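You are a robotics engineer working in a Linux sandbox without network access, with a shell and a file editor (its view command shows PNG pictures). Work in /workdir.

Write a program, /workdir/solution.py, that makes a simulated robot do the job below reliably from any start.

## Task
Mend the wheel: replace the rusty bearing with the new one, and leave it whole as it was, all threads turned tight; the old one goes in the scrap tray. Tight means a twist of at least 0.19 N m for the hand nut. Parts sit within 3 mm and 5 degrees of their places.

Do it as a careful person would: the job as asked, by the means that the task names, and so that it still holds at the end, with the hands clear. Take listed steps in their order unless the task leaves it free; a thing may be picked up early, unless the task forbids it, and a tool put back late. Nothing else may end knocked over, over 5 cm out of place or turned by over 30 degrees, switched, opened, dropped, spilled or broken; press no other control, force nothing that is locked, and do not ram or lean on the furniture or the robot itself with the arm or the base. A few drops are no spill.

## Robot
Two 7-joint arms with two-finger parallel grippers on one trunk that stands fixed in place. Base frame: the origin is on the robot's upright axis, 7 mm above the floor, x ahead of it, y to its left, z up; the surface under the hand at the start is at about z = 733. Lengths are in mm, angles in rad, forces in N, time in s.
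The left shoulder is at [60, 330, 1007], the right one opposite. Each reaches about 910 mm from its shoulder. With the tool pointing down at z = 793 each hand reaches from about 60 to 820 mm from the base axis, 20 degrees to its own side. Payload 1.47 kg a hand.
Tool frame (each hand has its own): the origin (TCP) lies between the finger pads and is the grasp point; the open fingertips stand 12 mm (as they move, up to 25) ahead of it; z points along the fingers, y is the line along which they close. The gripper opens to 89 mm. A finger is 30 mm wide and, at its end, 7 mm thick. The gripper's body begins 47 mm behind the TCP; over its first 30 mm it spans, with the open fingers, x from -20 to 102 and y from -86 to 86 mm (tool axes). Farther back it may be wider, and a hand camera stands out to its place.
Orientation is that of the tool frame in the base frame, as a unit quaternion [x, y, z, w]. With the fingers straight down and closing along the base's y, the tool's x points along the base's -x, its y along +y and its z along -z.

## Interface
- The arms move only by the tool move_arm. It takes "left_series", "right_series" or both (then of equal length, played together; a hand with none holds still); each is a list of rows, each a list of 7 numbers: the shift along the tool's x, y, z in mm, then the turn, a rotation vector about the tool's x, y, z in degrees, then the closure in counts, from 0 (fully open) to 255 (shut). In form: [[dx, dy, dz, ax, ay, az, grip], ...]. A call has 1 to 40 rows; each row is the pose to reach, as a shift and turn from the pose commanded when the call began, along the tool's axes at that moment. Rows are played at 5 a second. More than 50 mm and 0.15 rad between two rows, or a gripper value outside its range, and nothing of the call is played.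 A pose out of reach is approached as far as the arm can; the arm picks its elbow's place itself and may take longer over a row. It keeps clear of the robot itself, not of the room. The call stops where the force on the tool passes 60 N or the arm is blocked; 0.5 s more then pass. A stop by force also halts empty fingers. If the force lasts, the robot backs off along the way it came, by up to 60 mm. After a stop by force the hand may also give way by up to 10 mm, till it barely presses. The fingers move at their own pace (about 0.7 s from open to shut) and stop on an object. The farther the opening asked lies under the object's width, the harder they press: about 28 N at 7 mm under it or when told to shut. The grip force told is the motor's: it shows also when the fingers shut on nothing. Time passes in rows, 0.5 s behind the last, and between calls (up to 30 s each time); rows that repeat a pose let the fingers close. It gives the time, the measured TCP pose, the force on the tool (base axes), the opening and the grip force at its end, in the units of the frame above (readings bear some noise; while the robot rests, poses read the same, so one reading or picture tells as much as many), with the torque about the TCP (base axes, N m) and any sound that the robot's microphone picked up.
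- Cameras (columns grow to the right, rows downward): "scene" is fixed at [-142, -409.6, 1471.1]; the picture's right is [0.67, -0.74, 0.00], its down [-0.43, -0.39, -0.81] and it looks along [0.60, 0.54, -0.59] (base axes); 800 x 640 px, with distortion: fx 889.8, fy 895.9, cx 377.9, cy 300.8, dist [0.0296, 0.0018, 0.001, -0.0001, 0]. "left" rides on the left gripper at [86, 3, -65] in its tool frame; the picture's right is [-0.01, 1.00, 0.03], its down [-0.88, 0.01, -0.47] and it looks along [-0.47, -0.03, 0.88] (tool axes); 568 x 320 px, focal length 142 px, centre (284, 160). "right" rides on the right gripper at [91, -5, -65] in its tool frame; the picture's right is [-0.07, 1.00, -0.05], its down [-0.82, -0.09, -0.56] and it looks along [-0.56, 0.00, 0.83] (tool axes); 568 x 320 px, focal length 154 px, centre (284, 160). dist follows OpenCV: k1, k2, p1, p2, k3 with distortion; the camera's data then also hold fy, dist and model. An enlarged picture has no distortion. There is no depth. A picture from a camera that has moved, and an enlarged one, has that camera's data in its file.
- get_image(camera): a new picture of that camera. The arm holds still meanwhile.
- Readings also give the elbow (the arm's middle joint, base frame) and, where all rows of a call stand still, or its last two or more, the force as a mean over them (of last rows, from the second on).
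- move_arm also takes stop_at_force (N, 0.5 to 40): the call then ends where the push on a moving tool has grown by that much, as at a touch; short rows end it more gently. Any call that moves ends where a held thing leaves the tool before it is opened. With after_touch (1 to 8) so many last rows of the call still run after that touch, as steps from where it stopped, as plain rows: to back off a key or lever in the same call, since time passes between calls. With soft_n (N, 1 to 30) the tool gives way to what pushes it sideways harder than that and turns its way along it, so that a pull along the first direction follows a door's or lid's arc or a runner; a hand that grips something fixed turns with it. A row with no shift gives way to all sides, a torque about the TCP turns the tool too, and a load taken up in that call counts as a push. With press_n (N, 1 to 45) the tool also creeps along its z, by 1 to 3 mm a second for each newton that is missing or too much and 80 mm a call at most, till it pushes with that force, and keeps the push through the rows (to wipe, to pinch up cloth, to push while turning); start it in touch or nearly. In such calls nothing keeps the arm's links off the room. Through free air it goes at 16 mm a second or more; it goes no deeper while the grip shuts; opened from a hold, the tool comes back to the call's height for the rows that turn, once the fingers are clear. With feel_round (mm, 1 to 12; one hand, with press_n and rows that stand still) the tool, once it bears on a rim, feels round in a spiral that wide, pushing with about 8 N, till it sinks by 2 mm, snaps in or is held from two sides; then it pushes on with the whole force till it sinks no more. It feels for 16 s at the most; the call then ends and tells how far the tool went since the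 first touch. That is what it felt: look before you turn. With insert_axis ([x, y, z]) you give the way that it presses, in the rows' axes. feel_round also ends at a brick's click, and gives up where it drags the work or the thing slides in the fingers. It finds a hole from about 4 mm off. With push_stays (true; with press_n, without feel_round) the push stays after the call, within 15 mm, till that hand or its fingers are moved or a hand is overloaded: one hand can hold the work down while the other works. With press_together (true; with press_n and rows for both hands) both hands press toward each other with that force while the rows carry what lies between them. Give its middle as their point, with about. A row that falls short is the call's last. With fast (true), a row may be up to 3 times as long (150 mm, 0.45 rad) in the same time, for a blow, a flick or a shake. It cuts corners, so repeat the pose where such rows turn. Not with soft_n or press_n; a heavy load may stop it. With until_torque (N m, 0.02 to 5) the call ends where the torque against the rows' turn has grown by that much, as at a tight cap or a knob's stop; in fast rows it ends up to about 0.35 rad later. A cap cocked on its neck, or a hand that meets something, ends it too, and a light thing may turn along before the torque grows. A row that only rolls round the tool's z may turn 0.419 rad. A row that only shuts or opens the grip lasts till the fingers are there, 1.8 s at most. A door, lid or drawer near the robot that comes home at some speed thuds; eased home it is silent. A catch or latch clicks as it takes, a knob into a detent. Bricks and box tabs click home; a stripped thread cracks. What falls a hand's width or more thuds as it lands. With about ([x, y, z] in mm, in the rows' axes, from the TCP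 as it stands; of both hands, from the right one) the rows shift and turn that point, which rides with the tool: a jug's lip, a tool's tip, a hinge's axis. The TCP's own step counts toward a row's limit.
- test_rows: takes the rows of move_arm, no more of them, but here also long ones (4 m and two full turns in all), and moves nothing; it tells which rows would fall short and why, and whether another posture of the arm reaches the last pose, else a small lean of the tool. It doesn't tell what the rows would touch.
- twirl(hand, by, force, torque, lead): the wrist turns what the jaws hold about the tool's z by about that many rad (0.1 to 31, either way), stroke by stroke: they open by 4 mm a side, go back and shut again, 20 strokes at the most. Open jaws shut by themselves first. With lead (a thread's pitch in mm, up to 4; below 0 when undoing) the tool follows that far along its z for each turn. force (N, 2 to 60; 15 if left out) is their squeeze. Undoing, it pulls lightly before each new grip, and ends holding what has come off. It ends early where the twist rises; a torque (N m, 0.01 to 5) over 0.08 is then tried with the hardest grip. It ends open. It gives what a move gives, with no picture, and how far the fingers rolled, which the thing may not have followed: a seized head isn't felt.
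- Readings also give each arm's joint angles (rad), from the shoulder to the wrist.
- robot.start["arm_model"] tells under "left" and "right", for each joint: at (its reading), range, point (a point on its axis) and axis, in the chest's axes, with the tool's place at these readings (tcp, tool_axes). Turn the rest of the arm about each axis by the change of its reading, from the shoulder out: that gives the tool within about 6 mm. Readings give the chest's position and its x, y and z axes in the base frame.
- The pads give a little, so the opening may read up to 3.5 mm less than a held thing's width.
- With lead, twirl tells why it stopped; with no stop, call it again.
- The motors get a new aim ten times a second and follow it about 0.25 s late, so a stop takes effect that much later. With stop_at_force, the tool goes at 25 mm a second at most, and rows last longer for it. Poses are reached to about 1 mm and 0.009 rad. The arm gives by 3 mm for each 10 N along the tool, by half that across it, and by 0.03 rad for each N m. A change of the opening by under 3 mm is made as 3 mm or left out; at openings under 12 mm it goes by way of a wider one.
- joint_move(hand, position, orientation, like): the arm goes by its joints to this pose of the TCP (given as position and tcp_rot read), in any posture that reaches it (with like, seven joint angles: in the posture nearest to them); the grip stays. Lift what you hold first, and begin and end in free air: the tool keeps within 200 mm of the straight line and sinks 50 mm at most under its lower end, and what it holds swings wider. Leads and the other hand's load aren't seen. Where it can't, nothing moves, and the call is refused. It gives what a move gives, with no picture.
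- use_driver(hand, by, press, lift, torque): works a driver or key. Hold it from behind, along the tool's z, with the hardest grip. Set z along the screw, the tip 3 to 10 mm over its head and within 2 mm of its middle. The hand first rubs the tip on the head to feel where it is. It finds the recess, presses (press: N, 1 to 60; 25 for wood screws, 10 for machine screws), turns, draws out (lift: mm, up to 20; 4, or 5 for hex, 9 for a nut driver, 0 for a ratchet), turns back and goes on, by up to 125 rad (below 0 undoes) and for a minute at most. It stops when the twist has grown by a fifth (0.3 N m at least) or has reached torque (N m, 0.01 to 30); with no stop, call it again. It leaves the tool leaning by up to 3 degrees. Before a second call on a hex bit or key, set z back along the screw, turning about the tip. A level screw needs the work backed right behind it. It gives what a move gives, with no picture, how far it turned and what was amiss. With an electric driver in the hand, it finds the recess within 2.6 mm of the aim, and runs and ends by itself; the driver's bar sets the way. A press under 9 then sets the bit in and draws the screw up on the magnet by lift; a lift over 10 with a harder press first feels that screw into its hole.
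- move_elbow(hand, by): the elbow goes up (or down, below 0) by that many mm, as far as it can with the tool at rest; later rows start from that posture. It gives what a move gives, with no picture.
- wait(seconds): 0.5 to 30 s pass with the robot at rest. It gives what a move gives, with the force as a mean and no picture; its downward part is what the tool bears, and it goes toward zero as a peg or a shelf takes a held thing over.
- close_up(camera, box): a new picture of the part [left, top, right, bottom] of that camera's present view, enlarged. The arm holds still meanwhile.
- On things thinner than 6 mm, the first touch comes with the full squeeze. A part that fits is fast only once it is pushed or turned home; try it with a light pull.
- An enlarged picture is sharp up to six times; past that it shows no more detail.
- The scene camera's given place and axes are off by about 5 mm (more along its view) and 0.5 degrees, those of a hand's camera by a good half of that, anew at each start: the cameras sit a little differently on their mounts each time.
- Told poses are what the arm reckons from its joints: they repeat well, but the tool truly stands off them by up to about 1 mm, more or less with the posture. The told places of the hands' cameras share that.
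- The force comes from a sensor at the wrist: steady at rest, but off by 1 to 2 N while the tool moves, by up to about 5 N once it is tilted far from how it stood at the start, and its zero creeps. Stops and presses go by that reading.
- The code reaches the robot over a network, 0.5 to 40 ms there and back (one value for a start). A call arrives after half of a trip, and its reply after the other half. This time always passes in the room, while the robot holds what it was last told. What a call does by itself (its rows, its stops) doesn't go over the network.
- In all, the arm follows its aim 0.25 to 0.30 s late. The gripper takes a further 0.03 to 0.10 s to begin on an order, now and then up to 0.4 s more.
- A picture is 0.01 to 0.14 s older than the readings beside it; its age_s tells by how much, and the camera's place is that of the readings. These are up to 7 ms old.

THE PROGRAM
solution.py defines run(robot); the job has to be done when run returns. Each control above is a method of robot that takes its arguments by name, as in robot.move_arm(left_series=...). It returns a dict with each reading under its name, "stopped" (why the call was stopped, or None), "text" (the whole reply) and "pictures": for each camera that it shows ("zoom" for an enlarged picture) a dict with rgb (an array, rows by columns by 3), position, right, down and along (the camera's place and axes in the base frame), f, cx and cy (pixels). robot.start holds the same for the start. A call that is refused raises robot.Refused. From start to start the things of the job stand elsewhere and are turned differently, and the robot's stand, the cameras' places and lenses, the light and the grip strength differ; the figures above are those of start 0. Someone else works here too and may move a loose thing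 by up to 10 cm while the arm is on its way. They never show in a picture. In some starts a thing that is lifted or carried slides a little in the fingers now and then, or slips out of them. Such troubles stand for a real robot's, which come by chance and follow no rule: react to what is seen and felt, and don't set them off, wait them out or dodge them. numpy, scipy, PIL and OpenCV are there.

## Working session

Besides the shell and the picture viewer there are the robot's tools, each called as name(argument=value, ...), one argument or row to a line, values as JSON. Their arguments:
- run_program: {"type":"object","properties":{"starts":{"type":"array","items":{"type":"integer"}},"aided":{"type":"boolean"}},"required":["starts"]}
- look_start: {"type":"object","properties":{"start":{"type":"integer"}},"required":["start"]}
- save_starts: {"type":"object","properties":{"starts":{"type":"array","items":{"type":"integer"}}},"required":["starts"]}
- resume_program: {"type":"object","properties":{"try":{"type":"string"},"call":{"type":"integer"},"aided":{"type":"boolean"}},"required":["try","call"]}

Start 0 reads:
t: 0.0
left_position: [351.7, 172.2, 1154.6]
left_tcp_rot: [0.0, 1.0, 0.0, 0.0]
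left_ft_force: [0.2, -0.2, 0.2]
left_moment: [0.03, 0.04, 0.0]
left_opening: 88.8
left_finger_force: 0.0
left_joint angles: [0.871, -0.466, -0.26, 1.925, -0.117, 1.669, -2.517]
left_elbow: [15.0, 405.0, 1292.0]
right_position: [352.6, -169.8, 1145.8]
right_tcp_rot: [0.0, 1.0, 0.001, 0.0]
right_ft_force: [0.1, 0.0, -0.1]
right_moment: [0.01, 0.01, 0.0]
right_opening: 88.8
right_finger_force: 0.1
right_joint angles: [1.154, -0.517, -0.445, 1.948, -0.215, 1.663, -2.403]
right_elbow: [38.9, -434.0, 1285.1]
chest position: [-0.1, 0.1, 1006.9]
chest axes: [[1.0, 0.0, 0.0], [0.0, 1.0, 0.0], [0.0, 0.0, 1.0]]
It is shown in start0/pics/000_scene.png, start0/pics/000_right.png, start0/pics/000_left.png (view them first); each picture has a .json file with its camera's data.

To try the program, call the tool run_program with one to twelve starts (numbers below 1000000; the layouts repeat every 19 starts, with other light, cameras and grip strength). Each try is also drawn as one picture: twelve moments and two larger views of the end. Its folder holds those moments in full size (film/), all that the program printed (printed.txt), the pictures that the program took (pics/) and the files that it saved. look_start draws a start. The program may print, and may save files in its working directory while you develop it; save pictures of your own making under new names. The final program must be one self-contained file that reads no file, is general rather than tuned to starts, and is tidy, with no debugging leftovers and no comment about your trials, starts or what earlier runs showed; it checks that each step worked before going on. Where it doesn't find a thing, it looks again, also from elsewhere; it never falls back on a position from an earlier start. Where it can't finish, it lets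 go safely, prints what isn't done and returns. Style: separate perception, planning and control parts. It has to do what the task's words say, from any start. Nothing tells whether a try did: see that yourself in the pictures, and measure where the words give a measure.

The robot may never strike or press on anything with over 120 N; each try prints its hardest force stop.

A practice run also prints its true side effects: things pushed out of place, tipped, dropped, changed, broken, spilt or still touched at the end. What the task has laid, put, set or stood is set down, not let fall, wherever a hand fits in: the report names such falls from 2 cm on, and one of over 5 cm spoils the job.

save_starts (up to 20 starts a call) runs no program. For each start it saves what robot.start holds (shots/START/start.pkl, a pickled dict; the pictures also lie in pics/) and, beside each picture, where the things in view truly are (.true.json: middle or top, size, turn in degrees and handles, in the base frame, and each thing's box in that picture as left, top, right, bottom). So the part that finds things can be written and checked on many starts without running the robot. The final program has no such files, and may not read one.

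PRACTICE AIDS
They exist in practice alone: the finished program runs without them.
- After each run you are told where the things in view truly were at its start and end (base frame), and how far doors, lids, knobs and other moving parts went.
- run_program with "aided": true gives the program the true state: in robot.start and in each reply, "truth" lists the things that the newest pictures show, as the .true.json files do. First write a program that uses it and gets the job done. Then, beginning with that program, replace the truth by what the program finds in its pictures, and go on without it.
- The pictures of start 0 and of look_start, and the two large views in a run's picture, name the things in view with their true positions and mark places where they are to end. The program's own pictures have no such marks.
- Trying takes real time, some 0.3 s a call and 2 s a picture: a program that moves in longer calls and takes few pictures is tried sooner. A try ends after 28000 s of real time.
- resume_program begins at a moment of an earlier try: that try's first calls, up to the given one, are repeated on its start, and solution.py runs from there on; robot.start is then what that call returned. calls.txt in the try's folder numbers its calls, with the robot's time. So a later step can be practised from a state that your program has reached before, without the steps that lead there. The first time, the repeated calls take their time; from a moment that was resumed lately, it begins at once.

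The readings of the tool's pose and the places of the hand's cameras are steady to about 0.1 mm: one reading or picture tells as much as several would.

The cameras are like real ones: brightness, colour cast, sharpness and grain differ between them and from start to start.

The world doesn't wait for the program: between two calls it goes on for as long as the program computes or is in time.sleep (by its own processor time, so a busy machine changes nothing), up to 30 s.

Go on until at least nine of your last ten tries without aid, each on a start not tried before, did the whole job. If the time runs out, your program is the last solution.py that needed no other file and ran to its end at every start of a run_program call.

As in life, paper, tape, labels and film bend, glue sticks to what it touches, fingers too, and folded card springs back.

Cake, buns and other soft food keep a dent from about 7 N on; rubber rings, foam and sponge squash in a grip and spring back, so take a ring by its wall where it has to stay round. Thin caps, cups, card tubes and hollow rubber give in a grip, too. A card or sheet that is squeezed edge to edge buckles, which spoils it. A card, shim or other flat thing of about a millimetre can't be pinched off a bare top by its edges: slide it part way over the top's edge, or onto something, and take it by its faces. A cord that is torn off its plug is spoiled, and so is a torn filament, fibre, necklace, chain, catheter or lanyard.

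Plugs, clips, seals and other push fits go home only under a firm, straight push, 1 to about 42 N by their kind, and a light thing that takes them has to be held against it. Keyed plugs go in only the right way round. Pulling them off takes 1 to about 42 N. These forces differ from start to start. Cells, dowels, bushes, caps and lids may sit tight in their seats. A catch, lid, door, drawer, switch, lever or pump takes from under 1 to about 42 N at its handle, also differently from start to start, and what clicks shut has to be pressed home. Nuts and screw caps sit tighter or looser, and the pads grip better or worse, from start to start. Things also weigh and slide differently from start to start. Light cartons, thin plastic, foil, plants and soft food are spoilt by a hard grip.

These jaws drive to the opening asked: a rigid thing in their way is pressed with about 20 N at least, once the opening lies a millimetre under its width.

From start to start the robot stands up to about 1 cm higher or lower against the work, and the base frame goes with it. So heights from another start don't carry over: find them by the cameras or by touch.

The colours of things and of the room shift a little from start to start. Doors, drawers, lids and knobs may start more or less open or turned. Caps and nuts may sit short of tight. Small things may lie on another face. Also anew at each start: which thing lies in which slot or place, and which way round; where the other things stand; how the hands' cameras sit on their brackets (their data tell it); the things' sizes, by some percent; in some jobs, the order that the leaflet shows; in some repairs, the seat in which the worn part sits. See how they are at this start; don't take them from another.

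```bash
cd /workdir && ls -laR . | head -50 && cat start0/pics/*.json && nproc && free -g && python3 -c "import cv2, scipy, numpy; print(cv2.__version__, scipy.__version__, numpy.__version__)"
```

```text
.:
total 16
drwxr-xr-x  4 agent agent 4096 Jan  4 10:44 .
drwxr-xr-x 22 root  root  4096 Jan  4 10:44 ..
drwxr-xr-x  2 agent agent 4096 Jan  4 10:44 pics
drwxr-xr-x  3 agent agent 4096 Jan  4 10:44 start0

./pics:
total 8
drwxr-xr-x 2 agent agent 4096 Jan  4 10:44 .
drwxr-xr-x 4 agent agent 4096 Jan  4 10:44 ..

./start0:
total 12
drwxr-xr-x 3 agent agent 4096 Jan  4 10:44 .
drwxr-xr-x 4 agent agent 4096 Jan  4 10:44 ..
drwxr-xr-x 2 agent agent 4096 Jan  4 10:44 pics

./start0/pics:
total 1320
drwxr-xr-x 2 agent agent   4096 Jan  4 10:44 .
drwxr-xr-x 3 agent agent   4096 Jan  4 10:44 ..
-rw-r--r-- 1 agent agent    196 Jan  1  1970 000_left.json
-rw-r--r-- 1 agent agent 294319 Jan  1  1970 000_left.png
-rw-r--r-- 1 agent agent    197 Jan  1  1970 000_right.json
-rw-r--r-- 1 agent agent 257045 Jan  1  1970 000_right.png
-rw-r--r-- 1 agent agent    273 Jan  1  1970 000_scene.json
-rw-r--r-- 1 agent agent 775808 Jan  1  1970 000_scene.png
{"position": [265.1, 176.6, 1219.1], "right": [0.0062, 0.9997, -0.0259], "down": [0.884, 0.0066, 0.4674], "along": [0.4674, -0.0258, -0.8837], "f": 141.9, "cx": 284.0, "cy": 160.0, "age_s": 0.026}{"position": [261.9, -175.8, 1211.6], "right": [0.0723, 0.9962, 0.0484], "down": [0.8244, -0.0869, 0.5592], "along": [0.5612, -0.0006, -0.8276], "f": 154.4, "cx": 284.0, "cy": 160.0, "age_s": 0.02}{"position": [-142.0, -409.6, 1471.1], "right": [0.6722, -0.7403, 0.0], "down": [-0.434, -0.3941, -0.8101], "along": [0.5998, 0.5446, -0.5863], "f": 889.8, "cx": 377.9, "cy": 300.8, "fy": 895.9, "dist": [0.0296, 0.0018, 0.001, -0.0001, 0], "model": "radial",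 "age_s": 0.02}2
               total        used        free      shared  buff/cache   available
Mem:               3           0           3           0           0           3
Swap:              0           0           0
4.12.0 1.16.1 2.3.5
```

View /workdir/start0/pics/000_scene.png

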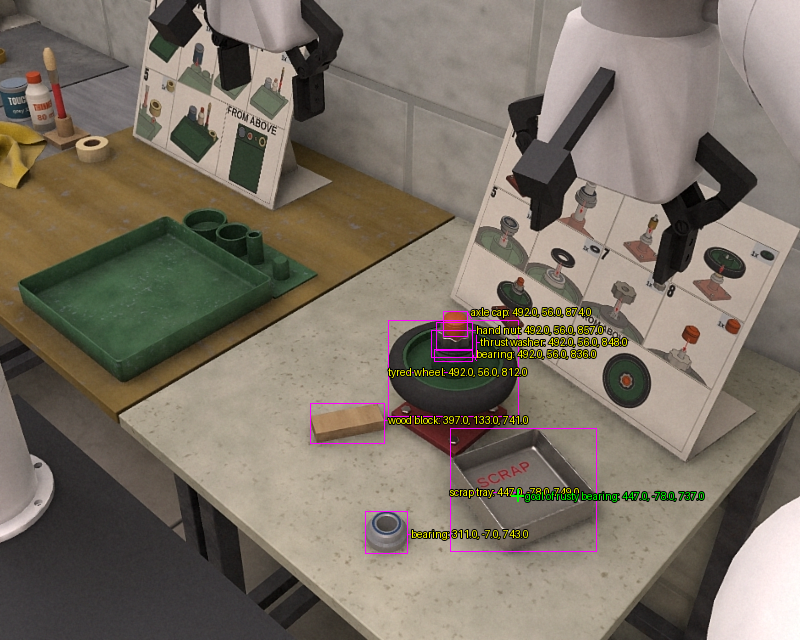

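View /workdir/start0/pics/000_right.png

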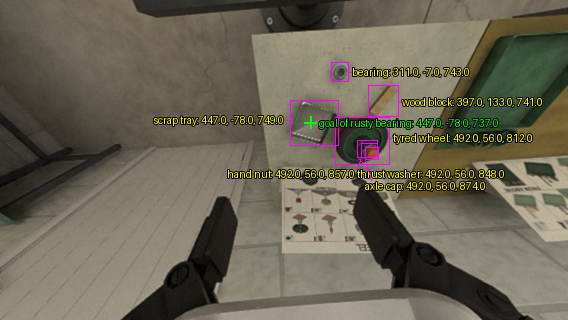

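View /workdir/start0/pics/000_left.png

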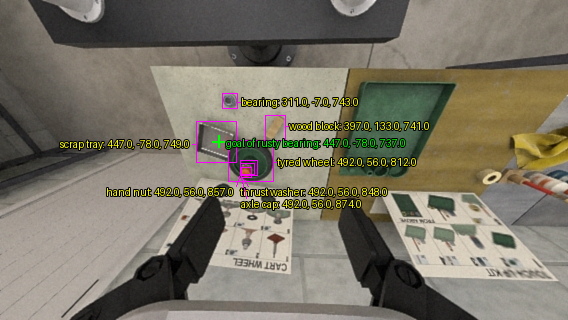

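save_starts(
  starts=[0,1,2,3,4,5,6,7,8,9,10,11,12,13,14,15,16,17,18,19],
)

```text
shots/0: start.pkl, pics/000_scene.true.json, pics/000_right.true.json, pics/000_left.true.json
shots/1: start.pkl, pics/000_scene.true.json, pics/000_right.true.json, pics/000_left.true.json
shots/2: start.pkl, pics/000_scene.true.json, pics/000_right.true.json, pics/000_left.true.json
shots/3: start.pkl, pics/000_scene.true.json, pics/000_right.true.json, pics/000_left.true.json
shots/4: start.pkl, pics/000_scene.true.json, pics/000_right.true.json, pics/000_left.true.json
shots/5: start.pkl, pics/000_scene.true.json, pics/000_right.true.json, pics/000_left.true.json
shots/6: start.pkl, pics/000_scene.true.json, pics/000_right.true.json, pics/000_left.true.json
shots/7: start.pkl, pics/000_scene.true.json, pics/000_right.true.json, pics/000_left.true.json
shots/8: start.pkl, pics/000_scene.true.json, pics/000_right.true.json, pics/000_left.true.json
shots/9: start.pkl, pics/000_scene.true.json, pics/000_right.true.json, pics/000_left.true.json
shots/10: start.pkl, pics/000_scene.true.json, pics/000_right.true.json, pics/000_left.true.json
shots/11: start.pkl, pics/000_scene.true.json, pics/000_right.true.json, pics/000_left.true.json
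shots/12: start.pkl, pics/000_scene.true.json, pics/000_right.true.json, pics/000_left.true.json
shots/13: start.pkl, 
shots/14: start.pkl, pics/000_scene.true.json, pics/000_right.true.json, pics/000_left.true.json
shots/15: start.pkl, pics/000_scene.true.json, pics/000_right.true.json, pics/000_left.true.json
shots/16: start.pkl, pics/000_scene.true.json, pics/000_right.true.json, pics/000_left.true.json
shots/17: start.pkl, pics/000_scene.true.json, pics/000_right.true.json, pics/000_left.true.json
shots/18: start.pkl, pics/000_scene.true.json, pics/000_right.true.json, pics/000_left.true.json
shots/19: start.pkl, pics/000_scene.true.json, pics/000_right.true.json, pics/000_left.true.json
```

```bash
cd /workdir && ls -R shots/0 shots/13; cat shots/0/pics/000_scene.true.json; echo; python3 -c "
import pickle
d=pickle.load(open('shots/0/start.pkl','rb'))
for k,v in d.items():
    if k=='pictures':
        for c,p in v.items(): print(c,{a:(b if a!='rgb' else b.shape) for a,b in p.items()})
    else: print(k,repr(v))
"
```

```text
shots/0:
pics
start.pkl

shots/0/pics:
000_left.json
000_left.png
000_left.true.json
000_right.json
000_right.png
000_right.true.json
000_scene.json
000_scene.png
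000_scene.true.json

shots/13:
pics
start.pkl

shots/13/pics:
000_left.json
000_left.png
000_right.json
000_right.png
000_scene.json
000_scene.png
{"time_s": 0.0, "things": [{"name": "bearing", "centre": [311.0, -7.0, 743.0], "size": [43.0, 43.0, 20.0], "yaw": 160.0, "tilt": 0, "foot_top_z": [733.0, 753.0], "box": [365, 511, 407, 553]}, {"name": "tyred wheel", "centre": [492.0, 56.0, 812.0], "size": [148.0, 148.0, 51.0], "yaw": -91.0, "tilt": 0, "foot_top_z": [786.0, 837.0], "box": [388, 320, 518, 416]}, {"name": "bearing", "centre": [492.0, 56.0, 836.0], "size": [43.0, 43.0, 20.0], "yaw": -91.0, "tilt": 180, "foot_top_z": [826.0, 846.0], "box": [434, 349, 472, 361]}, {"name": "thrust washer", "centre": [492.0, 56.0, 848.0], "size": [51.0, 51.0, 4.0], "yaw": -91.0, "tilt": 0, "foot_top_z": [846.0, 850.0], "box": [431, 330, 476, 357]}, {"name": "hand nut", "centre": [492.0, 56.0, 857.0], "size": [39.0, 39.0, 13.0], "yaw": -91.0, "tilt": 0, "foot_top_z": [851.0, 864.0], "box": [436, 322, 472, 350]}, {"name": "axle cap", "centre": [492.0, 56.0, 874.0], "size": [26.0, 26.0, 20.0], "yaw": -91.0, "tilt": 0, "foot_top_z": [864.0, 884.0], "box": [443, 311, 467, 336]}, {"name": "scrap tray", "top": [447.0, -78.0, 737.0], "size": [104.0, 104.0], "yaw": -22.0}, {"name": "wood block", "centre": [397.0, 133.0, 741.0], "size": [31.0, 82.0, 16.0], "yaw": -122.0, "tilt": 0, "foot_top_z": [733.0, 748.0], "box": [310, 403, 384, 443]}, {"name": "scrap tray", "centre": [447.0, -78.0, 749.0], "size": [114.0, 114.0, 32.0], "yaw": -22.0, "tilt": 0, "foot_top_z": [733.0, 765.0], "box": [450, 428, 596, 551]}]}
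stopped None
text 't: 0.0\nleft_position: [351.7, 172.2, 1154.6]\nleft_tcp_rot: [0.0, 1.0, 0.0, 0.0]\nleft_ft_force: [0.2, -0.2, 0.2]\nleft_moment: [0.03, 0.04, 0.0]\nleft_opening: 88.8\nleft_finger_force: 0.0\nleft_joint angles: [0.871, -0.466, -0.26, 1.925, -0.117, 1.669, -2.517]\nleft_elbow: [15.0, 405.0, 1292.0]\nright_position: [352.6, -169.8, 1145.8]\nright_tcp_rot: [0.0, 1.0, 0.001, 0.0]\nright_ft_force: [0.1, 0.0, -0.1]\nright_moment: [0.01, 0.01, 0.0]\nright_opening: 88.8\nright_finger_force: 0.1\nright_joint angles: [1.154, -0.517, -0.445, 1.948, -0.215, 1.663, -2.403]\nright_elbow: [38.9, -434.0, 1285.1]\nchest position: [-0.1, 0.1, 1006.9]\nchest axes: [[1.0, 0.0, 0.0], [0.0, 1.0, 0.0], [0.0, 0.0, 1.0]]'
t 0.0
left_position [351.7, 172.2, 1154.6]
left_tcp_rot [0.0, 1.0, 0.0, 0.0]
left_ft_force [0.2, -0.2, 0.2]
left_moment [0.03, 0.04, 0.0]
left_opening 88.8
left_finger_force 0.0
left_joint angles [0.871, -0.466, -0.26, 1.925, -0.117, 1.669, -2.517]
left_elbow [15.0, 405.0, 1292.0]
right_position [352.6, -169.8, 1145.8]
right_tcp_rot [0.0, 1.0, 0.001, 0.0]
right_ft_force [0.1, 0.0, -0.1]
right_moment [0.01, 0.01, 0.0]
right_opening 88.8
right_finger_force 0.1
right_joint angles [1.154, -0.517, -0.445, 1.948, -0.215, 1.663, -2.403]
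right_elbow [38.9, -434.0, 1285.1]
chest position [-0.1, 0.1, 1006.9]
chest axes [[1.0, 0.0, 0.0], [0.0, 1.0, 0.0], [0.0, 0.0, 1.0]]
scene {'position': array([-142. , -409.6, 1471.1]), 'right': array([ 0.6722, -0.7403,  0.    ]), 'down': array([-0.434 , -0.3941, -0.8101]), 'along': array([ 0.5998,  0.5446, -0.5863]), 'f': 889.8, 'cx': 377.9, 'cy': 300.8, 'fy': 895.9, 'dist': array([ 0.0296,  0.0018,  0.001 , -0.0001,  0.    ]), 'model': 'radial', 'age_s': 0.02, 'rgb': (640, 800, 3)}
right {'position': array([ 261.9, -175.8, 1211.6]), 'right': array([0.0723, 0.9962, 0.0484]), 'down': array([ 0.8244, -0.0869,  0.5592]), 'along': array([ 5.612e-01, -6.000e-04, -8.276e-01]), 'f': 154.4, 'cx': 284.0, 'cy': 160.0, 'age_s': 0.02, 'rgb': (320, 568, 3)}
left {'position': array([ 265.1,  176.6, 1219.1]), 'right': array([ 0.0062,  0.9997, -0.0259]), 'down': array([0.884 , 0.0066, 0.4674]), 'along': array([ 0.4674, -0.0258, -0.8837]), 'f': 141.9, 'cx': 284.0, 'cy': 160.0, 'age_s': 0.026, 'rgb': (320, 568, 3)}
arm_model {'left': {'at': [0.87057, -0.466, -0.25988, 1.92545, -0.11659, 1.66819, -2.51624], 'range': [[-3.05433, 3.05433], [-2.02458, 2.05949], [-3.05433, 3.05433], [-0.05236, 3.15905], [-3.05433, 3.05433], [-1.65806, 3.10669], [-3.05433, 3.05433]], 'point': [[60.0, 330.0, 0.0], [60.0, 330.0, 0.0], [-24.8, 430.7, 261.7], [14.7, 404.7, 284.5], [290.1, 216.6, 394.4], [290.1, 216.6, 394.4], [351.7, 172.1, 297.4]], 'axis': [[0.0, 0.0, -1.0], [0.7647, 0.6443, 0.0], [0.2895, -0.3437, -0.8933], [0.5912, 0.7982, -0.1154], [-0.8065, 0.5833, -0.0971], [0.586, 0.8103, 0.0003], [0.0, -0.0004, 1.0]], 'slides': [False, False, False, False, False, False, False], 'tcp': [351.7, 172.2, 147.6], 'tool_axes': [[-1.0, 0.0008, 0.0], [0.0008, 1.0, 0.0004], [0.0, 0.0004, -1.0]]}, 'right': {'at': [1.15279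, -0.51697, -0.44523, 1.94849, -0.21415, 1.66417, -2.40279], 'range': [[-3.05433, 3.05433], [-2.02458, 2.05949], [-3.05433, 3.05433], [-0.05236, 3.15905], [-3.05433, 3.05433], [-1.65806, 3.10669], [-3.05433, 3.05433]], 'point': [[60.0, -330.0, 0.0], [60.0, -330.0, 0.0], [1.2, -462.3, 254.7], [38.6, -433.9, 278.1], [296.5, -221.2, 385.7], [296.5, -221.2, 385.7], [352.7, -169.9, 288.7]], 'axis': [[0.0, 0.0, 1.0], [-0.9139, 0.4059, 0.0], [-0.2006, -0.4517, 0.8693], [-0.6729, 0.7085, 0.2128], [0.7358, 0.6706, 0.094], [-0.6737, 0.739, 0.0013], [-0.0003, 0.0015, -1.0]], 'slides': [False, False, False, False, False, False, False], 'tcp': [352.6, -169.7, 138.9], 'tool_axes': [[-1.0, -0.0003, 0.0003], [-0.0003, 1.0, 0.0015], [-0.0003, 0.0015, -1.0]]}}
```

```bash
cd /workdir && cat > tools_list.py <<'E'
import json,glob,pickle,sys
import numpy as np
for s in range(20):
    d=pickle.load(open(f'shots/{s}/start.pkl','rb'))
    print('==',s, d['pictures']['scene']['position'], d['pictures']['scene']['along'], d['pictures']['scene']['f'], d['left_position'], d['right_position'])
    seen={}
    for c in ['scene','left','right']:
        try: t=json.load(open(f'shots/{s}/pics/000_{c}.true.json'))
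        except: continue
        for x in t['things']:
            if 'centre' in x:
                seen[(x['name'],tuple(x['centre']))]=x
    for k,x in seen.items(): print('   ',x['name'],x['centre'],x['size'],x['yaw'],x['tilt'],x['foot_top_z'])
E
python3 tools_list.py
python3 -c "
import pickle,cv2,numpy as np
for k in range(0,20,4):
    ims=[pickle.load(open(f'shots/{s}/start.pkl','rb'))['pictures']['scene']['rgb'] for s in range(k,k+4)]
    m=np.vstack([np.hstack(ims[:2]),np.hstack(ims[2:])])
    cv2.imwrite(f'pics/m{k}.png',m[:,:,::-1])
"
```

```text
== 0 [-142.  -409.6 1471.1] [ 0.5998  0.5446 -0.5863] 889.8 [351.7, 172.2, 1154.6] [352.6, -169.8, 1145.8]
    bearing [311.0, -7.0, 743.0] [43.0, 43.0, 20.0] 160.0 0 [733.0, 753.0]
    tyred wheel [492.0, 56.0, 812.0] [148.0, 148.0, 51.0] -91.0 0 [786.0, 837.0]
    bearing [492.0, 56.0, 836.0] [43.0, 43.0, 20.0] -91.0 180 [826.0, 846.0]
    thrust washer [492.0, 56.0, 848.0] [51.0, 51.0, 4.0] -91.0 0 [846.0, 850.0]
    hand nut [492.0, 56.0, 857.0] [39.0, 39.0, 13.0] -91.0 0 [851.0, 864.0]
    axle cap [492.0, 56.0, 874.0] [26.0, 26.0, 20.0] -91.0 0 [864.0, 884.0]
    wood block [397.0, 133.0, 741.0] [31.0, 82.0, 16.0] -122.0 0 [733.0, 748.0]
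    scrap tray [447.0, -78.0, 749.0] [114.0, 114.0, 32.0] -22.0 0 [733.0, 765.0]
== 1 [ 128.7  881.9 1636.8] [ 0.2929 -0.7357 -0.6107] 872.3 [399.6, 233.4, 1074.6] [385.1, -70.3, 1062.4]
    tyred wheel [505.0, 116.0, 810.0] [146.0, 146.0, 51.0] -96.0 0 [785.0, 835.0]
    bearing [361.0, -77.0, 742.0] [43.0, 43.0, 19.0] 98.0 0 [732.0, 752.0]
    thrust washer [505.0, 116.0, 846.0] [51.0, 51.0, 4.0] -96.0 0 [844.0, 848.0]
    hand nut [505.0, 116.0, 855.0] [39.0, 39.0, 13.0] -96.0 0 [848.0, 861.0]
    axle cap [505.0, 116.0, 871.0] [25.0, 25.0, 19.0] -96.0 0 [862.0, 881.0]
    rusty bearing [505.0, 116.0, 834.0] [43.0, 43.0, 19.0] -96.0 180 [824.0, 844.0]
    scrap tray [464.0, -34.0, 748.0] [119.0, 119.0, 31.0] 1.0 0 [732.0, 763.0]
    wood block [385.0, 271.0, 739.0] [29.0, 76.0, 14.0] -148.0 0 [732.0, 746.0]
    leaflet [747.0, 55.0, 882.0] [438.0, 152.0, 300.0] -90.0 0 [732.0, 1032.0]
== 2 [-110.4 -109.8 1433. ] [ 0.8122  0.1172 -0.5715] 846.7 [373.5, 115.3, 1164.5] [404.3, -225.6, 1089.7]
    tyred wheel [613.0, 7.0, 816.0] [141.0, 141.0, 49.0] -134.0 0 [792.0, 841.0]
    bearing [438.0, 132.0, 751.0] [41.0, 41.0, 19.0] 46.0 0 [741.0, 760.0]
    thrust washer [613.0, 7.0, 851.0] [49.0, 49.0, 4.0] -134.0 0 [849.0, 853.0]
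    hand nut [613.0, 7.0, 860.0] [38.0, 38.0, 12.0] 11.0 0 [854.0, 867.0]
    axle cap [613.0, 7.0, 876.0] [24.0, 24.0, 19.0] -134.0 0 [866.0, 885.0]
    rusty bearing [613.0, 7.0, 840.0] [41.0, 41.0, 19.0] -134.0 180 [831.0, 849.0]
    scrap tray [542.0, -107.0, 755.0] [114.0, 114.0, 28.0] 19.0 0 [741.0, 769.0]
    leaflet [769.0, -207.0, 880.0] [406.0, 140.0, 277.0] -130.0 0 [741.0, 1018.0]
== 3 [ -91.9 -198.2 1464. ] [ 0.7141  0.3139 -0.6257] 794.5 [348.1, 179.4, 1123.0] [356.0, -164.0, 1123.7]
    bearing [390.0, -25.0, 742.0] [42.0, 42.0, 19.0] 157.0 0 [732.0, 751.0]
    tyred wheel [613.0, 33.0, 809.0] [144.0, 144.0, 50.0] -133.0 0 [784.0, 834.0]
    bearing [613.0, 33.0, 833.0] [42.0, 42.0, 19.0] -133.0 180 [823.0, 842.0]
    thrust washer [613.0, 33.0, 844.0] [50.0, 50.0, 4.0] -133.0 0 [842.0, 846.0]
    hand nut [613.0, 33.0, 854.0] [38.0, 38.0, 12.0] 49.0 0 [848.0, 860.0]
    axle cap [613.0, 33.0, 870.0] [25.0, 25.0, 19.0] -133.0 0 [860.0, 879.0]
    scrap tray [516.0, 100.0, 748.0] [102.0, 102.0, 32.0] -51.0 0 [732.0, 764.0]
== 4 [ 339.   618.8 1569.2] [ 0.1588 -0.6865 -0.7096] 773.0 [353.2, 168.6, 1100.1] [375.4, -110.8, 1128.3]
    bearing [658.0, -30.0, 756.0] [43.0, 43.0, 20.0] 81.0 0 [746.0, 765.0]
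    tyred wheel [542.0, 52.0, 825.0] [148.0, 148.0, 51.0] -92.0 0 [799.0, 850.0]
    bearing [542.0, 52.0, 849.0] [43.0, 43.0, 20.0] -92.0 180 [839.0, 859.0]
    thrust washer [542.0, 52.0, 861.0] [51.0, 51.0, 4.0] -92.0 0 [859.0, 863.0]
    hand nut [542.0, 52.0, 870.0] [39.0, 39.0, 13.0] -92.0 0 [864.0, 876.0]
    axle cap [542.0, 52.0, 887.0] [26.0, 26.0, 20.0] -92.0 0 [877.0, 897.0]
    wood block [445.0, 209.0, 754.0] [28.0, 75.0, 16.0] -132.0 0 [746.0, 762.0]
    scrap tray [408.0, 23.0, 761.0] [108.0, 108.0, 30.0] 142.0 0 [746.0, 776.0]
== 5 [ 267.4  560.4 1492.3] [ 0.2167 -0.6996 -0.6809] 814.6 [358.2, 158.1, 1130.4] [381.8, -89.6, 1151.8]
    tyred wheel [564.0, 67.0, 819.0] [148.0, 148.0, 51.0] -95.0 0 [793.0, 845.0]
    bearing [413.0, -165.0, 750.0] [43.0, 43.0, 20.0] 129.0 0 [740.0, 760.0]
    thrust washer [564.0, 67.0, 856.0] [51.0, 51.0, 4.0] -95.0 0 [854.0, 858.0]
    hand nut [564.0, 67.0, 865.0] [39.0, 39.0, 13.0] -95.0 0 [858.0, 871.0]
    axle cap [564.0, 67.0, 882.0] [26.0, 26.0, 20.0] -95.0 0 [872.0, 891.0]
    rusty bearing [564.0, 67.0, 844.0] [43.0, 43.0, 20.0] -95.0 180 [834.0, 854.0]
    wood block [491.0, 156.0, 748.0] [30.0, 81.0, 15.0] -96.0 0 [740.0, 756.0]
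    scrap tray [409.0, 1.0, 754.0] [111.0, 111.0, 28.0] 48.0 0 [740.0, 769.0]
== 6 [ 358.5  591.5 1540.1] [ 0.27   -0.6736 -0.688 ] 788.0 [337.0, 200.0, 1120.0] [373.2, -118.5, 1127.1]
    bearing [512.0, 58.0, 752.0] [43.0, 43.0, 19.0] 39.0 0 [742.0, 762.0]
    tyred wheel [690.0, 72.0, 820.0] [145.0, 145.0, 50.0] -89.0 0 [795.0, 845.0]
    bearing [690.0, 72.0, 844.0] [43.0, 43.0, 19.0] -89.0 180 [834.0, 854.0]
    thrust washer [690.0, 72.0, 856.0] [50.0, 50.0, 4.0] -89.0 0 [854.0, 858.0]
    hand nut [690.0, 72.0, 865.0] [39.0, 39.0, 13.0] 47.0 0 [859.0, 871.0]
    axle cap [690.0, 72.0, 881.0] [25.0, 25.0, 19.0] -89.0 0 [871.0, 891.0]
== 7 [ 243.8 -637.7 1420. ] [ 0.1684  0.7956 -0.5819] 856.7 [373.8, 116.3, 1106.6] [349.8, -175.4, 1126.8]
    bearing [362.0, -114.0, 747.0] [41.0, 41.0, 19.0] -168.0 0 [738.0, 756.0]
    tyred wheel [483.0, 36.0, 812.0] [139.0, 139.0, 48.0] -92.0 0 [788.0, 836.0]
    bearing [483.0, 36.0, 835.0] [41.0, 41.0, 19.0] -92.0 180 [826.0, 845.0]
    thrust washer [483.0, 36.0, 846.0] [48.0, 48.0, 4.0] -92.0 0 [845.0, 848.0]
    hand nut [483.0, 36.0, 855.0] [37.0, 37.0, 12.0] -92.0 0 [849.0, 861.0]
    axle cap [483.0, 36.0, 871.0] [24.0, 24.0, 19.0] -92.0 0 [861.0, 880.0]
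    wood block [385.0, 209.0, 745.0] [30.0, 79.0, 14.0] -74.0 0 [738.0, 752.0]
    scrap tray [483.0, -96.0, 754.0] [110.0, 110.0, 32.0] 13.0 0 [738.0, 770.0]
    leaflet [701.0, 15.0, 882.0] [421.0, 146.0, 287.0] -89.0 0 [738.0, 1025.0]
== 8 [ 258.   -16.4 1731.8] [ 0.247   0.0319 -0.9685] 850.2 [358.7, 156.9, 1098.3] [334.1, -204.1, 1143.4]
    tyred wheel [501.0, 9.0, 813.0] [143.0, 143.0, 50.0] -86.0 0 [788.0, 838.0]
    bearing [298.0, -112.0, 746.0] [42.0, 42.0, 19.0] -54.0 0 [737.0, 756.0]
    thrust washer [501.0, 9.0, 848.0] [50.0, 50.0, 4.0] -86.0 0 [846.0, 850.0]
    hand nut [501.0, 9.0, 857.0] [38.0, 38.0, 12.0] -86.0 0 [851.0, 863.0]
    axle cap [501.0, 9.0, 873.0] [25.0, 25.0, 19.0] -86.0 0 [864.0, 883.0]
    wood block [428.0, 100.0, 744.0] [30.0, 80.0, 14.0] -105.0 180 [737.0, 751.0]
    scrap tray [496.0, -147.0, 751.0] [103.0, 103.0, 28.0] -37.0 0 [737.0, 765.0]
== 9 [ 285.6 -630.7 1369.5] [ 0.1764  0.8507 -0.4951] 872.3 [412.7, 209.2, 1080.9] [363.9, -144.1, 1156.3]
    bearing [438.0, -41.0, 752.0] [44.0, 44.0, 20.0] 160.0 0 [742.0, 762.0]
    tyred wheel [525.0, 94.0, 821.0] [149.0, 149.0, 52.0] -87.0 0 [795.0, 847.0]
    bearing [525.0, 94.0, 846.0] [44.0, 44.0, 20.0] -87.0 180 [836.0, 856.0]
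    thrust washer [525.0, 94.0, 858.0] [52.0, 52.0, 4.0] -87.0 0 [856.0, 860.0]
    hand nut [525.0, 94.0, 867.0] [40.0, 40.0, 13.0] -87.0 0 [860.0, 873.0]
    axle cap [525.0, 94.0, 884.0] [26.0, 26.0, 20.0] -87.0 0 [874.0, 894.0]
    wood block [367.0, 216.0, 750.0] [30.0, 80.0, 16.0] -132.0 0 [742.0, 757.0]
    leaflet [728.0, 105.0, 886.0] [422.0, 146.0, 288.0] -88.0 0 [742.0, 1030.0]
    scrap tray [559.0, -20.0, 757.0] [105.0, 105.0, 32.0] -177.0 0 [742.0, 773.0]
== 10 [  75.5 -631.  1469.4] [ 0.5059  0.6022 -0.6176] 788.9 [386.5, 64.3, 1145.5] [334.0, -205.1, 1118.9]
    bearing [499.0, -149.0, 751.0] [43.0, 43.0, 19.0] -61.0 0 [741.0, 761.0]
    tyred wheel [558.0, -26.0, 819.0] [145.0, 145.0, 50.0] -90.0 0 [793.0, 844.0]
    bearing [558.0, -26.0, 843.0] [43.0, 43.0, 19.0] -90.0 180 [833.0, 852.0]
    thrust washer [558.0, -26.0, 854.0] [50.0, 50.0, 4.0] -90.0 0 [852.0, 856.0]
    hand nut [558.0, -26.0, 863.0] [39.0, 39.0, 13.0] -90.0 0 [857.0, 869.0]
    axle cap [558.0, -26.0, 880.0] [25.0, 25.0, 19.0] -90.0 0 [870.0, 889.0]
    scrap tray [378.0, -201.0, 757.0] [106.0, 106.0, 31.0] 172.0 0 [741.0, 773.0]
    wood block [410.0, 59.0, 748.0] [29.0, 76.0, 14.0] -49.0 0 [741.0, 756.0]
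== 11 [ 353.8  587.4 1476.7] [ 0.294  -0.6861 -0.6655] 863.7 [409.8, 215.1, 1100.6] [360.9, -150.5, 1127.9]
    tyred wheel [534.0, 43.0, 813.0] [149.0, 149.0, 52.0] -88.0 0 [787.0, 839.0]
    bearing [455.0, -111.0, 744.0] [44.0, 44.0, 20.0] 128.0 0 [734.0, 754.0]
    thrust washer [534.0, 43.0, 850.0] [52.0, 52.0, 4.0] -88.0 0 [848.0, 852.0]
    hand nut [534.0, 43.0, 859.0] [40.0, 40.0, 13.0] -88.0 0 [852.0, 865.0]
    axle cap [534.0, 43.0, 876.0] [26.0, 26.0, 20.0] -88.0 0 [866.0, 886.0]
    rusty bearing [534.0, 43.0, 838.0] [44.0, 44.0, 20.0] -88.0 180 [828.0, 848.0]
    wood block [428.0, 192.0, 741.0] [31.0, 83.0, 15.0] -55.0 0 [734.0, 749.0]
    scrap tray [559.0, -99.0, 748.0] [110.0, 110.0, 29.0] 97.0 0 [734.0, 763.0]
    leaflet [739.0, 69.0, 867.0] [390.0, 135.0, 266.0] -96.0 0 [734.0, 1000.0]
== 12 [ 208.6 -528.1 1444.5] [ 0.3212  0.723  -0.6117] 812.4 [428.5, 174.5, 1073.3] [369.0, -131.1, 1120.1]
    tyred wheel [536.0, 79.0, 823.0] [145.0, 145.0, 50.0] -93.0 0 [798.0, 848.0]
    bearing [395.0, -51.0, 755.0] [42.0, 42.0, 19.0] 73.0 0 [746.0, 765.0]
    thrust washer [536.0, 79.0, 858.0] [50.0, 50.0, 4.0] -93.0 0 [856.0, 860.0]
    hand nut [536.0, 79.0, 867.0] [39.0, 39.0, 13.0] -93.0 0 [861.0, 873.0]
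    axle cap [536.0, 79.0, 884.0] [25.0, 25.0, 19.0] -93.0 0 [874.0, 893.0]
    rusty bearing [536.0, 79.0, 847.0] [42.0, 42.0, 19.0] -93.0 180 [837.0, 856.0]
    wood block [480.0, 195.0, 761.0] [31.0, 83.0, 15.0] -70.0 90 [746.0, 777.0]
    leaflet [704.0, 30.0, 879.0] [390.0, 135.0, 266.0] -95.0 0 [746.0, 1012.0]
    scrap tray [531.0, -95.0, 761.0] [108.0, 108.0, 31.0] -140.0 0 [746.0, 776.0]
== 13 [  44.5  593.3 1232.9] [ 0.4503 -0.8063 -0.3835] 872.3 [386.3, 65.1, 1074.5] [413.7, -207.5, 1093.0]
== 14 [ 252.7 -104.7 1689.7] [ 0.2231  0.0202 -0.9746] 881.0 [381.0, 89.5, 1133.3] [346.3, -183.5, 1107.2]
    tyred wheel [494.0, -10.0, 818.0] [148.0, 148.0, 51.0] -95.0 0 [793.0, 844.0]
    bearing [316.0, -115.0, 749.0] [43.0, 43.0, 20.0] 50.0 0 [740.0, 759.0]
    thrust washer [494.0, -10.0, 855.0] [51.0, 51.0, 4.0] -95.0 0 [853.0, 857.0]
    hand nut [494.0, -10.0, 864.0] [39.0, 39.0, 13.0] -95.0 0 [857.0, 870.0]
    axle cap [494.0, -10.0, 881.0] [26.0, 26.0, 20.0] -95.0 0 [871.0, 890.0]
    wood block [355.0, 88.0, 756.0] [32.0, 86.0, 15.0] 86.0 90 [740.0, 772.0]
    scrap tray [486.0, -137.0, 756.0] [116.0, 116.0, 32.0] 78.0 0 [740.0, 772.0]
    leaflet [687.0, -79.0, 873.0] [392.0, 136.0, 268.0] -91.0 0 [740.0, 1007.0]
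== 15 [ -19.7 -515.3 1599.3] [ 0.4858  0.5177 -0.7042] 898.7 [458.3, 69.5, 1152.6] [448.7, -348.6, 1071.1]
    bearing [336.0, -132.0, 747.0] [42.0, 42.0, 19.0] 32.0 0 [737.0, 756.0]
    tyred wheel [533.0, -31.0, 813.0] [143.0, 143.0, 50.0] -94.0 0 [789.0, 838.0]
    bearing [533.0, -31.0, 837.0] [42.0, 42.0, 19.0] -94.0 180 [828.0, 847.0]
    thrust washer [533.0, -31.0, 849.0] [50.0, 50.0, 4.0] -94.0 0 [847.0, 851.0]
    hand nut [533.0, -31.0, 857.0] [38.0, 38.0, 12.0] -94.0 0 [851.0, 864.0]
    axle cap [533.0, -31.0, 874.0] [25.0, 25.0, 19.0] -94.0 0 [864.0, 883.0]
    scrap tray [519.0, -178.0, 752.0] [114.0, 114.0, 29.0] 59.0 0 [737.0, 766.0]
    wood block [449.0, 114.0, 745.0] [28.0, 75.0, 15.0] -78.0 180 [737.0, 753.0]
    leaflet [741.0, -47.0, 877.0] [409.0, 142.0, 279.0] -93.0 0 [737.0, 1017.0]
== 16 [ 546.2  717.  1882.5] [-0.0342 -0.5812 -0.8131] 898.7 [350.2, 175.5, 1128.5] [362.0, -150.6, 1127.9]
    tyred wheel [588.0, 45.0, 815.0] [140.0, 140.0, 49.0] -129.0 0 [791.0, 840.0]
    bearing [490.0, 136.0, 750.0] [41.0, 41.0, 19.0] 76.0 0 [741.0, 759.0]
    thrust washer [588.0, 45.0, 850.0] [49.0, 49.0, 4.0] -129.0 0 [848.0, 852.0]
    hand nut [588.0, 45.0, 858.0] [37.0, 37.0, 12.0] -129.0 0 [852.0, 865.0]
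    axle cap [588.0, 45.0, 874.0] [24.0, 24.0, 19.0] -129.0 0 [865.0, 884.0]
    scrap tray [434.0, -57.0, 755.0] [105.0, 105.0, 28.0] 104.0 0 [741.0, 769.0]Traceback (most recent call last):
  File "/workdir/tools_list.py", line 13, in <module>
    for k,x in seen.items(): print('   ',x['name'],x['centre'],x['size'],x['yaw'],x['tilt'],x['foot_top_z'])
                                                               ~^^^^^^^^
KeyError: 'size'
```

View /workdir/pics/m0.png

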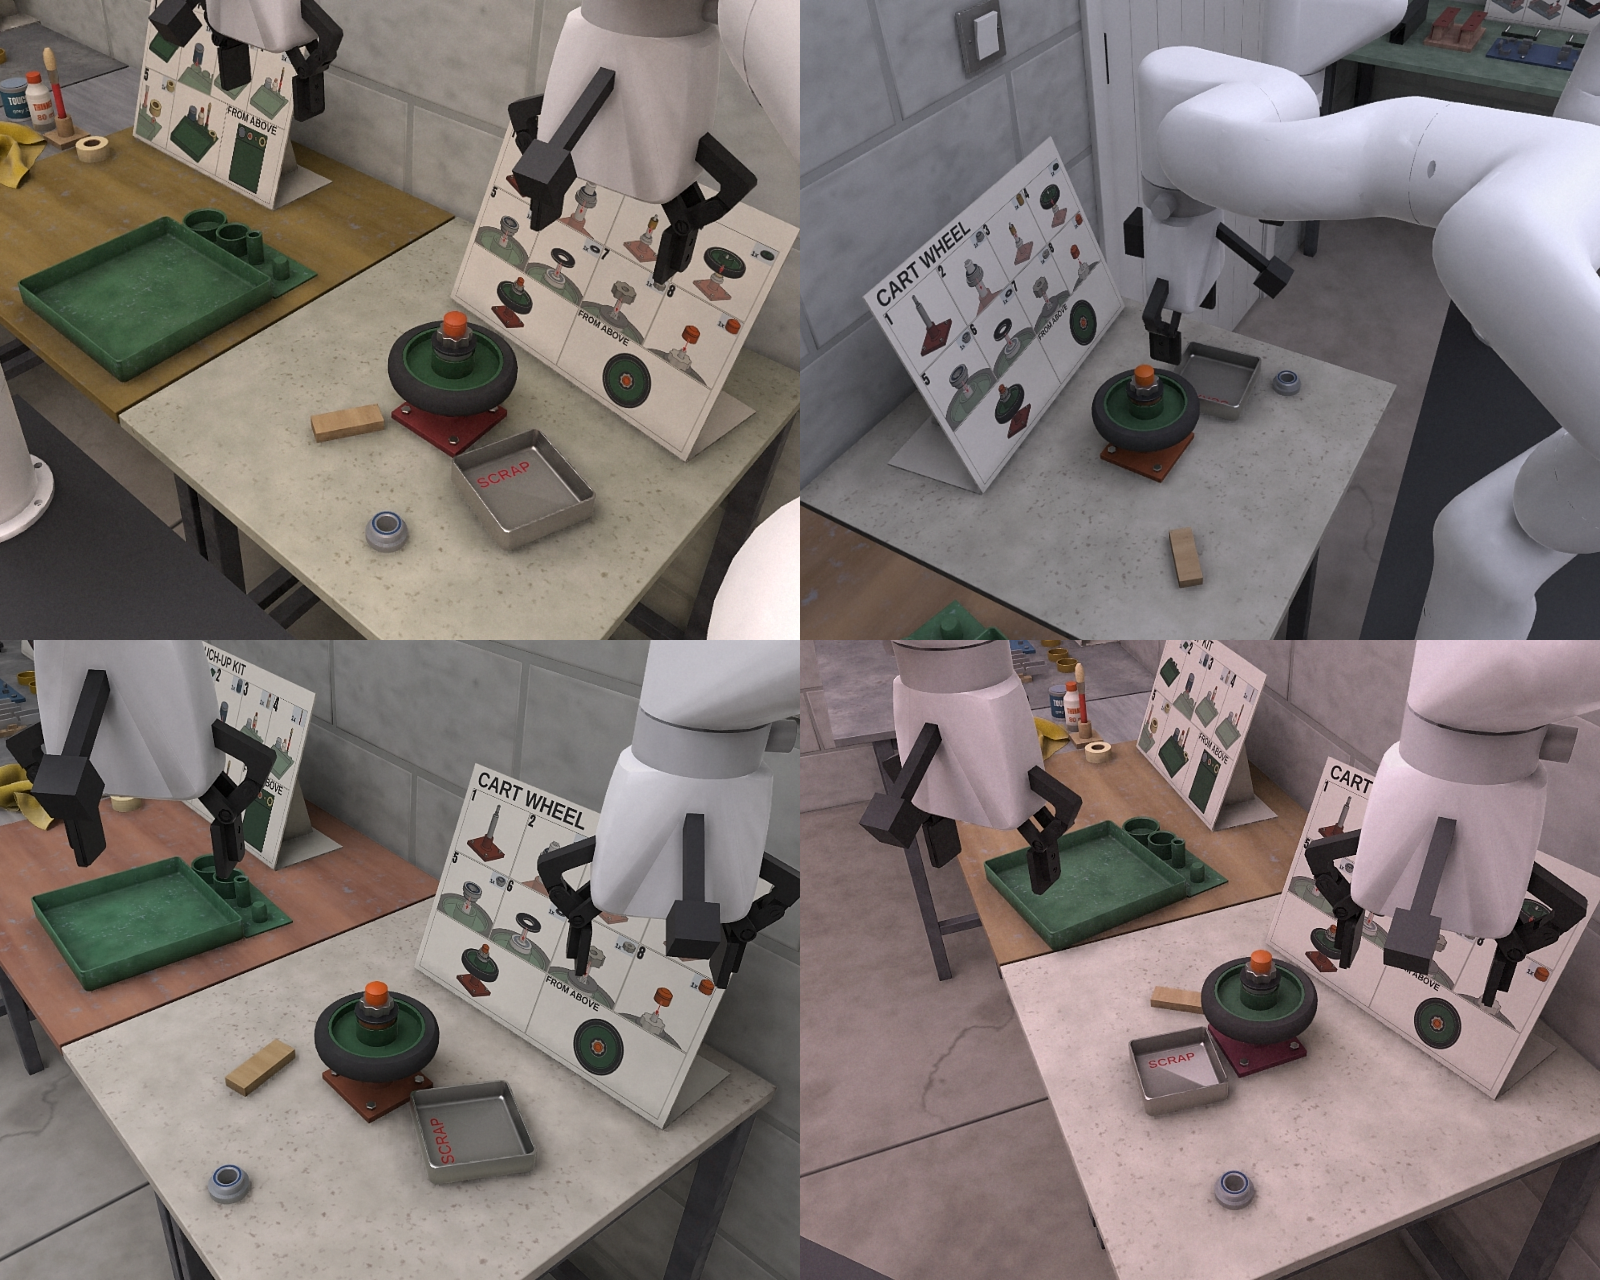

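```bash
cd /workdir && sed -i "s/x\['size'\],x\['yaw'\],x\['tilt'\],x\['foot_top_z'\]/x.get('size'),x.get('yaw'),x.get('tilt'),x.get('foot_top_z')/" tools_list.py && python3 tools_list.py | tail -42
```

```text
    tyred wheel [533.0, -31.0, 813.0] [143.0, 143.0, 50.0] -94.0 0 [789.0, 838.0]
    bearing [533.0, -31.0, 837.0] [42.0, 42.0, 19.0] -94.0 180 [828.0, 847.0]
    thrust washer [533.0, -31.0, 849.0] [50.0, 50.0, 4.0] -94.0 0 [847.0, 851.0]
    hand nut [533.0, -31.0, 857.0] [38.0, 38.0, 12.0] -94.0 0 [851.0, 864.0]
    axle cap [533.0, -31.0, 874.0] [25.0, 25.0, 19.0] -94.0 0 [864.0, 883.0]
    scrap tray [519.0, -178.0, 752.0] [114.0, 114.0, 29.0] 59.0 0 [737.0, 766.0]
    wood block [449.0, 114.0, 745.0] [28.0, 75.0, 15.0] -78.0 180 [737.0, 753.0]
    leaflet [741.0, -47.0, 877.0] [409.0, 142.0, 279.0] -93.0 0 [737.0, 1017.0]
== 16 [ 546.2  717.  1882.5] [-0.0342 -0.5812 -0.8131] 898.7 [350.2, 175.5, 1128.5] [362.0, -150.6, 1127.9]
    tyred wheel [588.0, 45.0, 815.0] [140.0, 140.0, 49.0] -129.0 0 [791.0, 840.0]
    bearing [490.0, 136.0, 750.0] [41.0, 41.0, 19.0] 76.0 0 [741.0, 759.0]
    thrust washer [588.0, 45.0, 850.0] [49.0, 49.0, 4.0] -129.0 0 [848.0, 852.0]
    hand nut [588.0, 45.0, 858.0] [37.0, 37.0, 12.0] -129.0 0 [852.0, 865.0]
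    axle cap [588.0, 45.0, 874.0] [24.0, 24.0, 19.0] -129.0 0 [865.0, 884.0]
    scrap tray [434.0, -57.0, 755.0] [105.0, 105.0, 28.0] 104.0 0 [741.0, 769.0]
    light switch rocker [737.0, -352.0, 1194.0] None None None None
== 17 [ 357.2 -526.2 1435.7] [ 0.2165  0.7601 -0.6126] 800.2 [382.9, 259.7, 1074.3] [385.7, -67.7, 1173.9]
    tyred wheel [583.0, 111.0, 824.0] [149.0, 149.0, 52.0] -83.0 0 [798.0, 849.0]
    bearing [430.0, 40.0, 754.0] [44.0, 44.0, 20.0] -101.0 0 [744.0, 764.0]
    thrust washer [583.0, 111.0, 860.0] [52.0, 52.0, 4.0] -83.0 0 [858.0, 862.0]
    hand nut [583.0, 111.0, 870.0] [40.0, 40.0, 13.0] 29.0 0 [863.0, 876.0]
    axle cap [583.0, 111.0, 886.0] [26.0, 26.0, 20.0] -83.0 0 [876.0, 896.0]
    rusty bearing [583.0, 111.0, 848.0] [44.0, 44.0, 20.0] -83.0 180 [838.0, 858.0]
    wood block [441.0, 241.0, 752.0] [28.0, 76.0, 15.0] -47.0 0 [744.0, 759.0]
    touch-up caddy [472.0, 556.0, 771.0] [259.0, 345.0, 54.0] -97.0 0 [744.0, 798.0]
== 18 [ 399.2  453.3 1558. ] [ 0.175  -0.6246 -0.7611] 872.3 [373.4, 116.5, 1134.7] [349.2, -177.6, 1114.1]
    tyred wheel [618.0, 8.0, 818.0] [145.0, 145.0, 50.0] -128.0 0 [793.0, 843.0]
    bearing [423.0, -59.0, 750.0] [43.0, 43.0, 19.0] 102.0 0 [741.0, 760.0]
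    thrust washer [618.0, 8.0, 854.0] [50.0, 50.0, 4.0] -128.0 0 [852.0, 856.0]
    hand nut [618.0, 8.0, 863.0] [39.0, 39.0, 13.0] -128.0 0 [856.0, 869.0]
    axle cap [618.0, 8.0, 879.0] [25.0, 25.0, 19.0] -128.0 0 [870.0, 889.0]
    rusty bearing [618.0, 8.0, 842.0] [43.0, 43.0, 19.0] -128.0 180 [833.0, 852.0]
    scrap tray [497.0, -151.0, 755.0] [108.0, 108.0, 29.0] -115.0 0 [741.0, 769.0]
== 19 [ -15.7  628.1 1374.1] [ 0.5513 -0.6308 -0.546 ] 863.7 [408.3, 217.4, 1095.8] [374.5, -113.6, 1116.1]
    bearing [311.0, -7.0, 743.0] [43.0, 43.0, 20.0] 160.0 0 [733.0, 753.0]
    tyred wheel [492.0, 56.0, 812.0] [148.0, 148.0, 51.0] -91.0 0 [786.0, 837.0]
    bearing [492.0, 56.0, 836.0] [43.0, 43.0, 20.0] -91.0 180 [826.0, 846.0]
    thrust washer [492.0, 56.0, 848.0] [51.0, 51.0, 4.0] -91.0 0 [846.0, 850.0]
    hand nut [492.0, 56.0, 857.0] [39.0, 39.0, 13.0] -91.0 0 [851.0, 864.0]
    axle cap [492.0, 56.0, 874.0] [26.0, 26.0, 20.0] -91.0 0 [864.0, 884.0]
    wood block [397.0, 133.0, 741.0] [31.0, 82.0, 16.0] -122.0 0 [733.0, 748.0]
    scrap tray [447.0, -78.0, 749.0] [114.0, 114.0, 32.0] -22.0 0 [733.0, 765.0]
```

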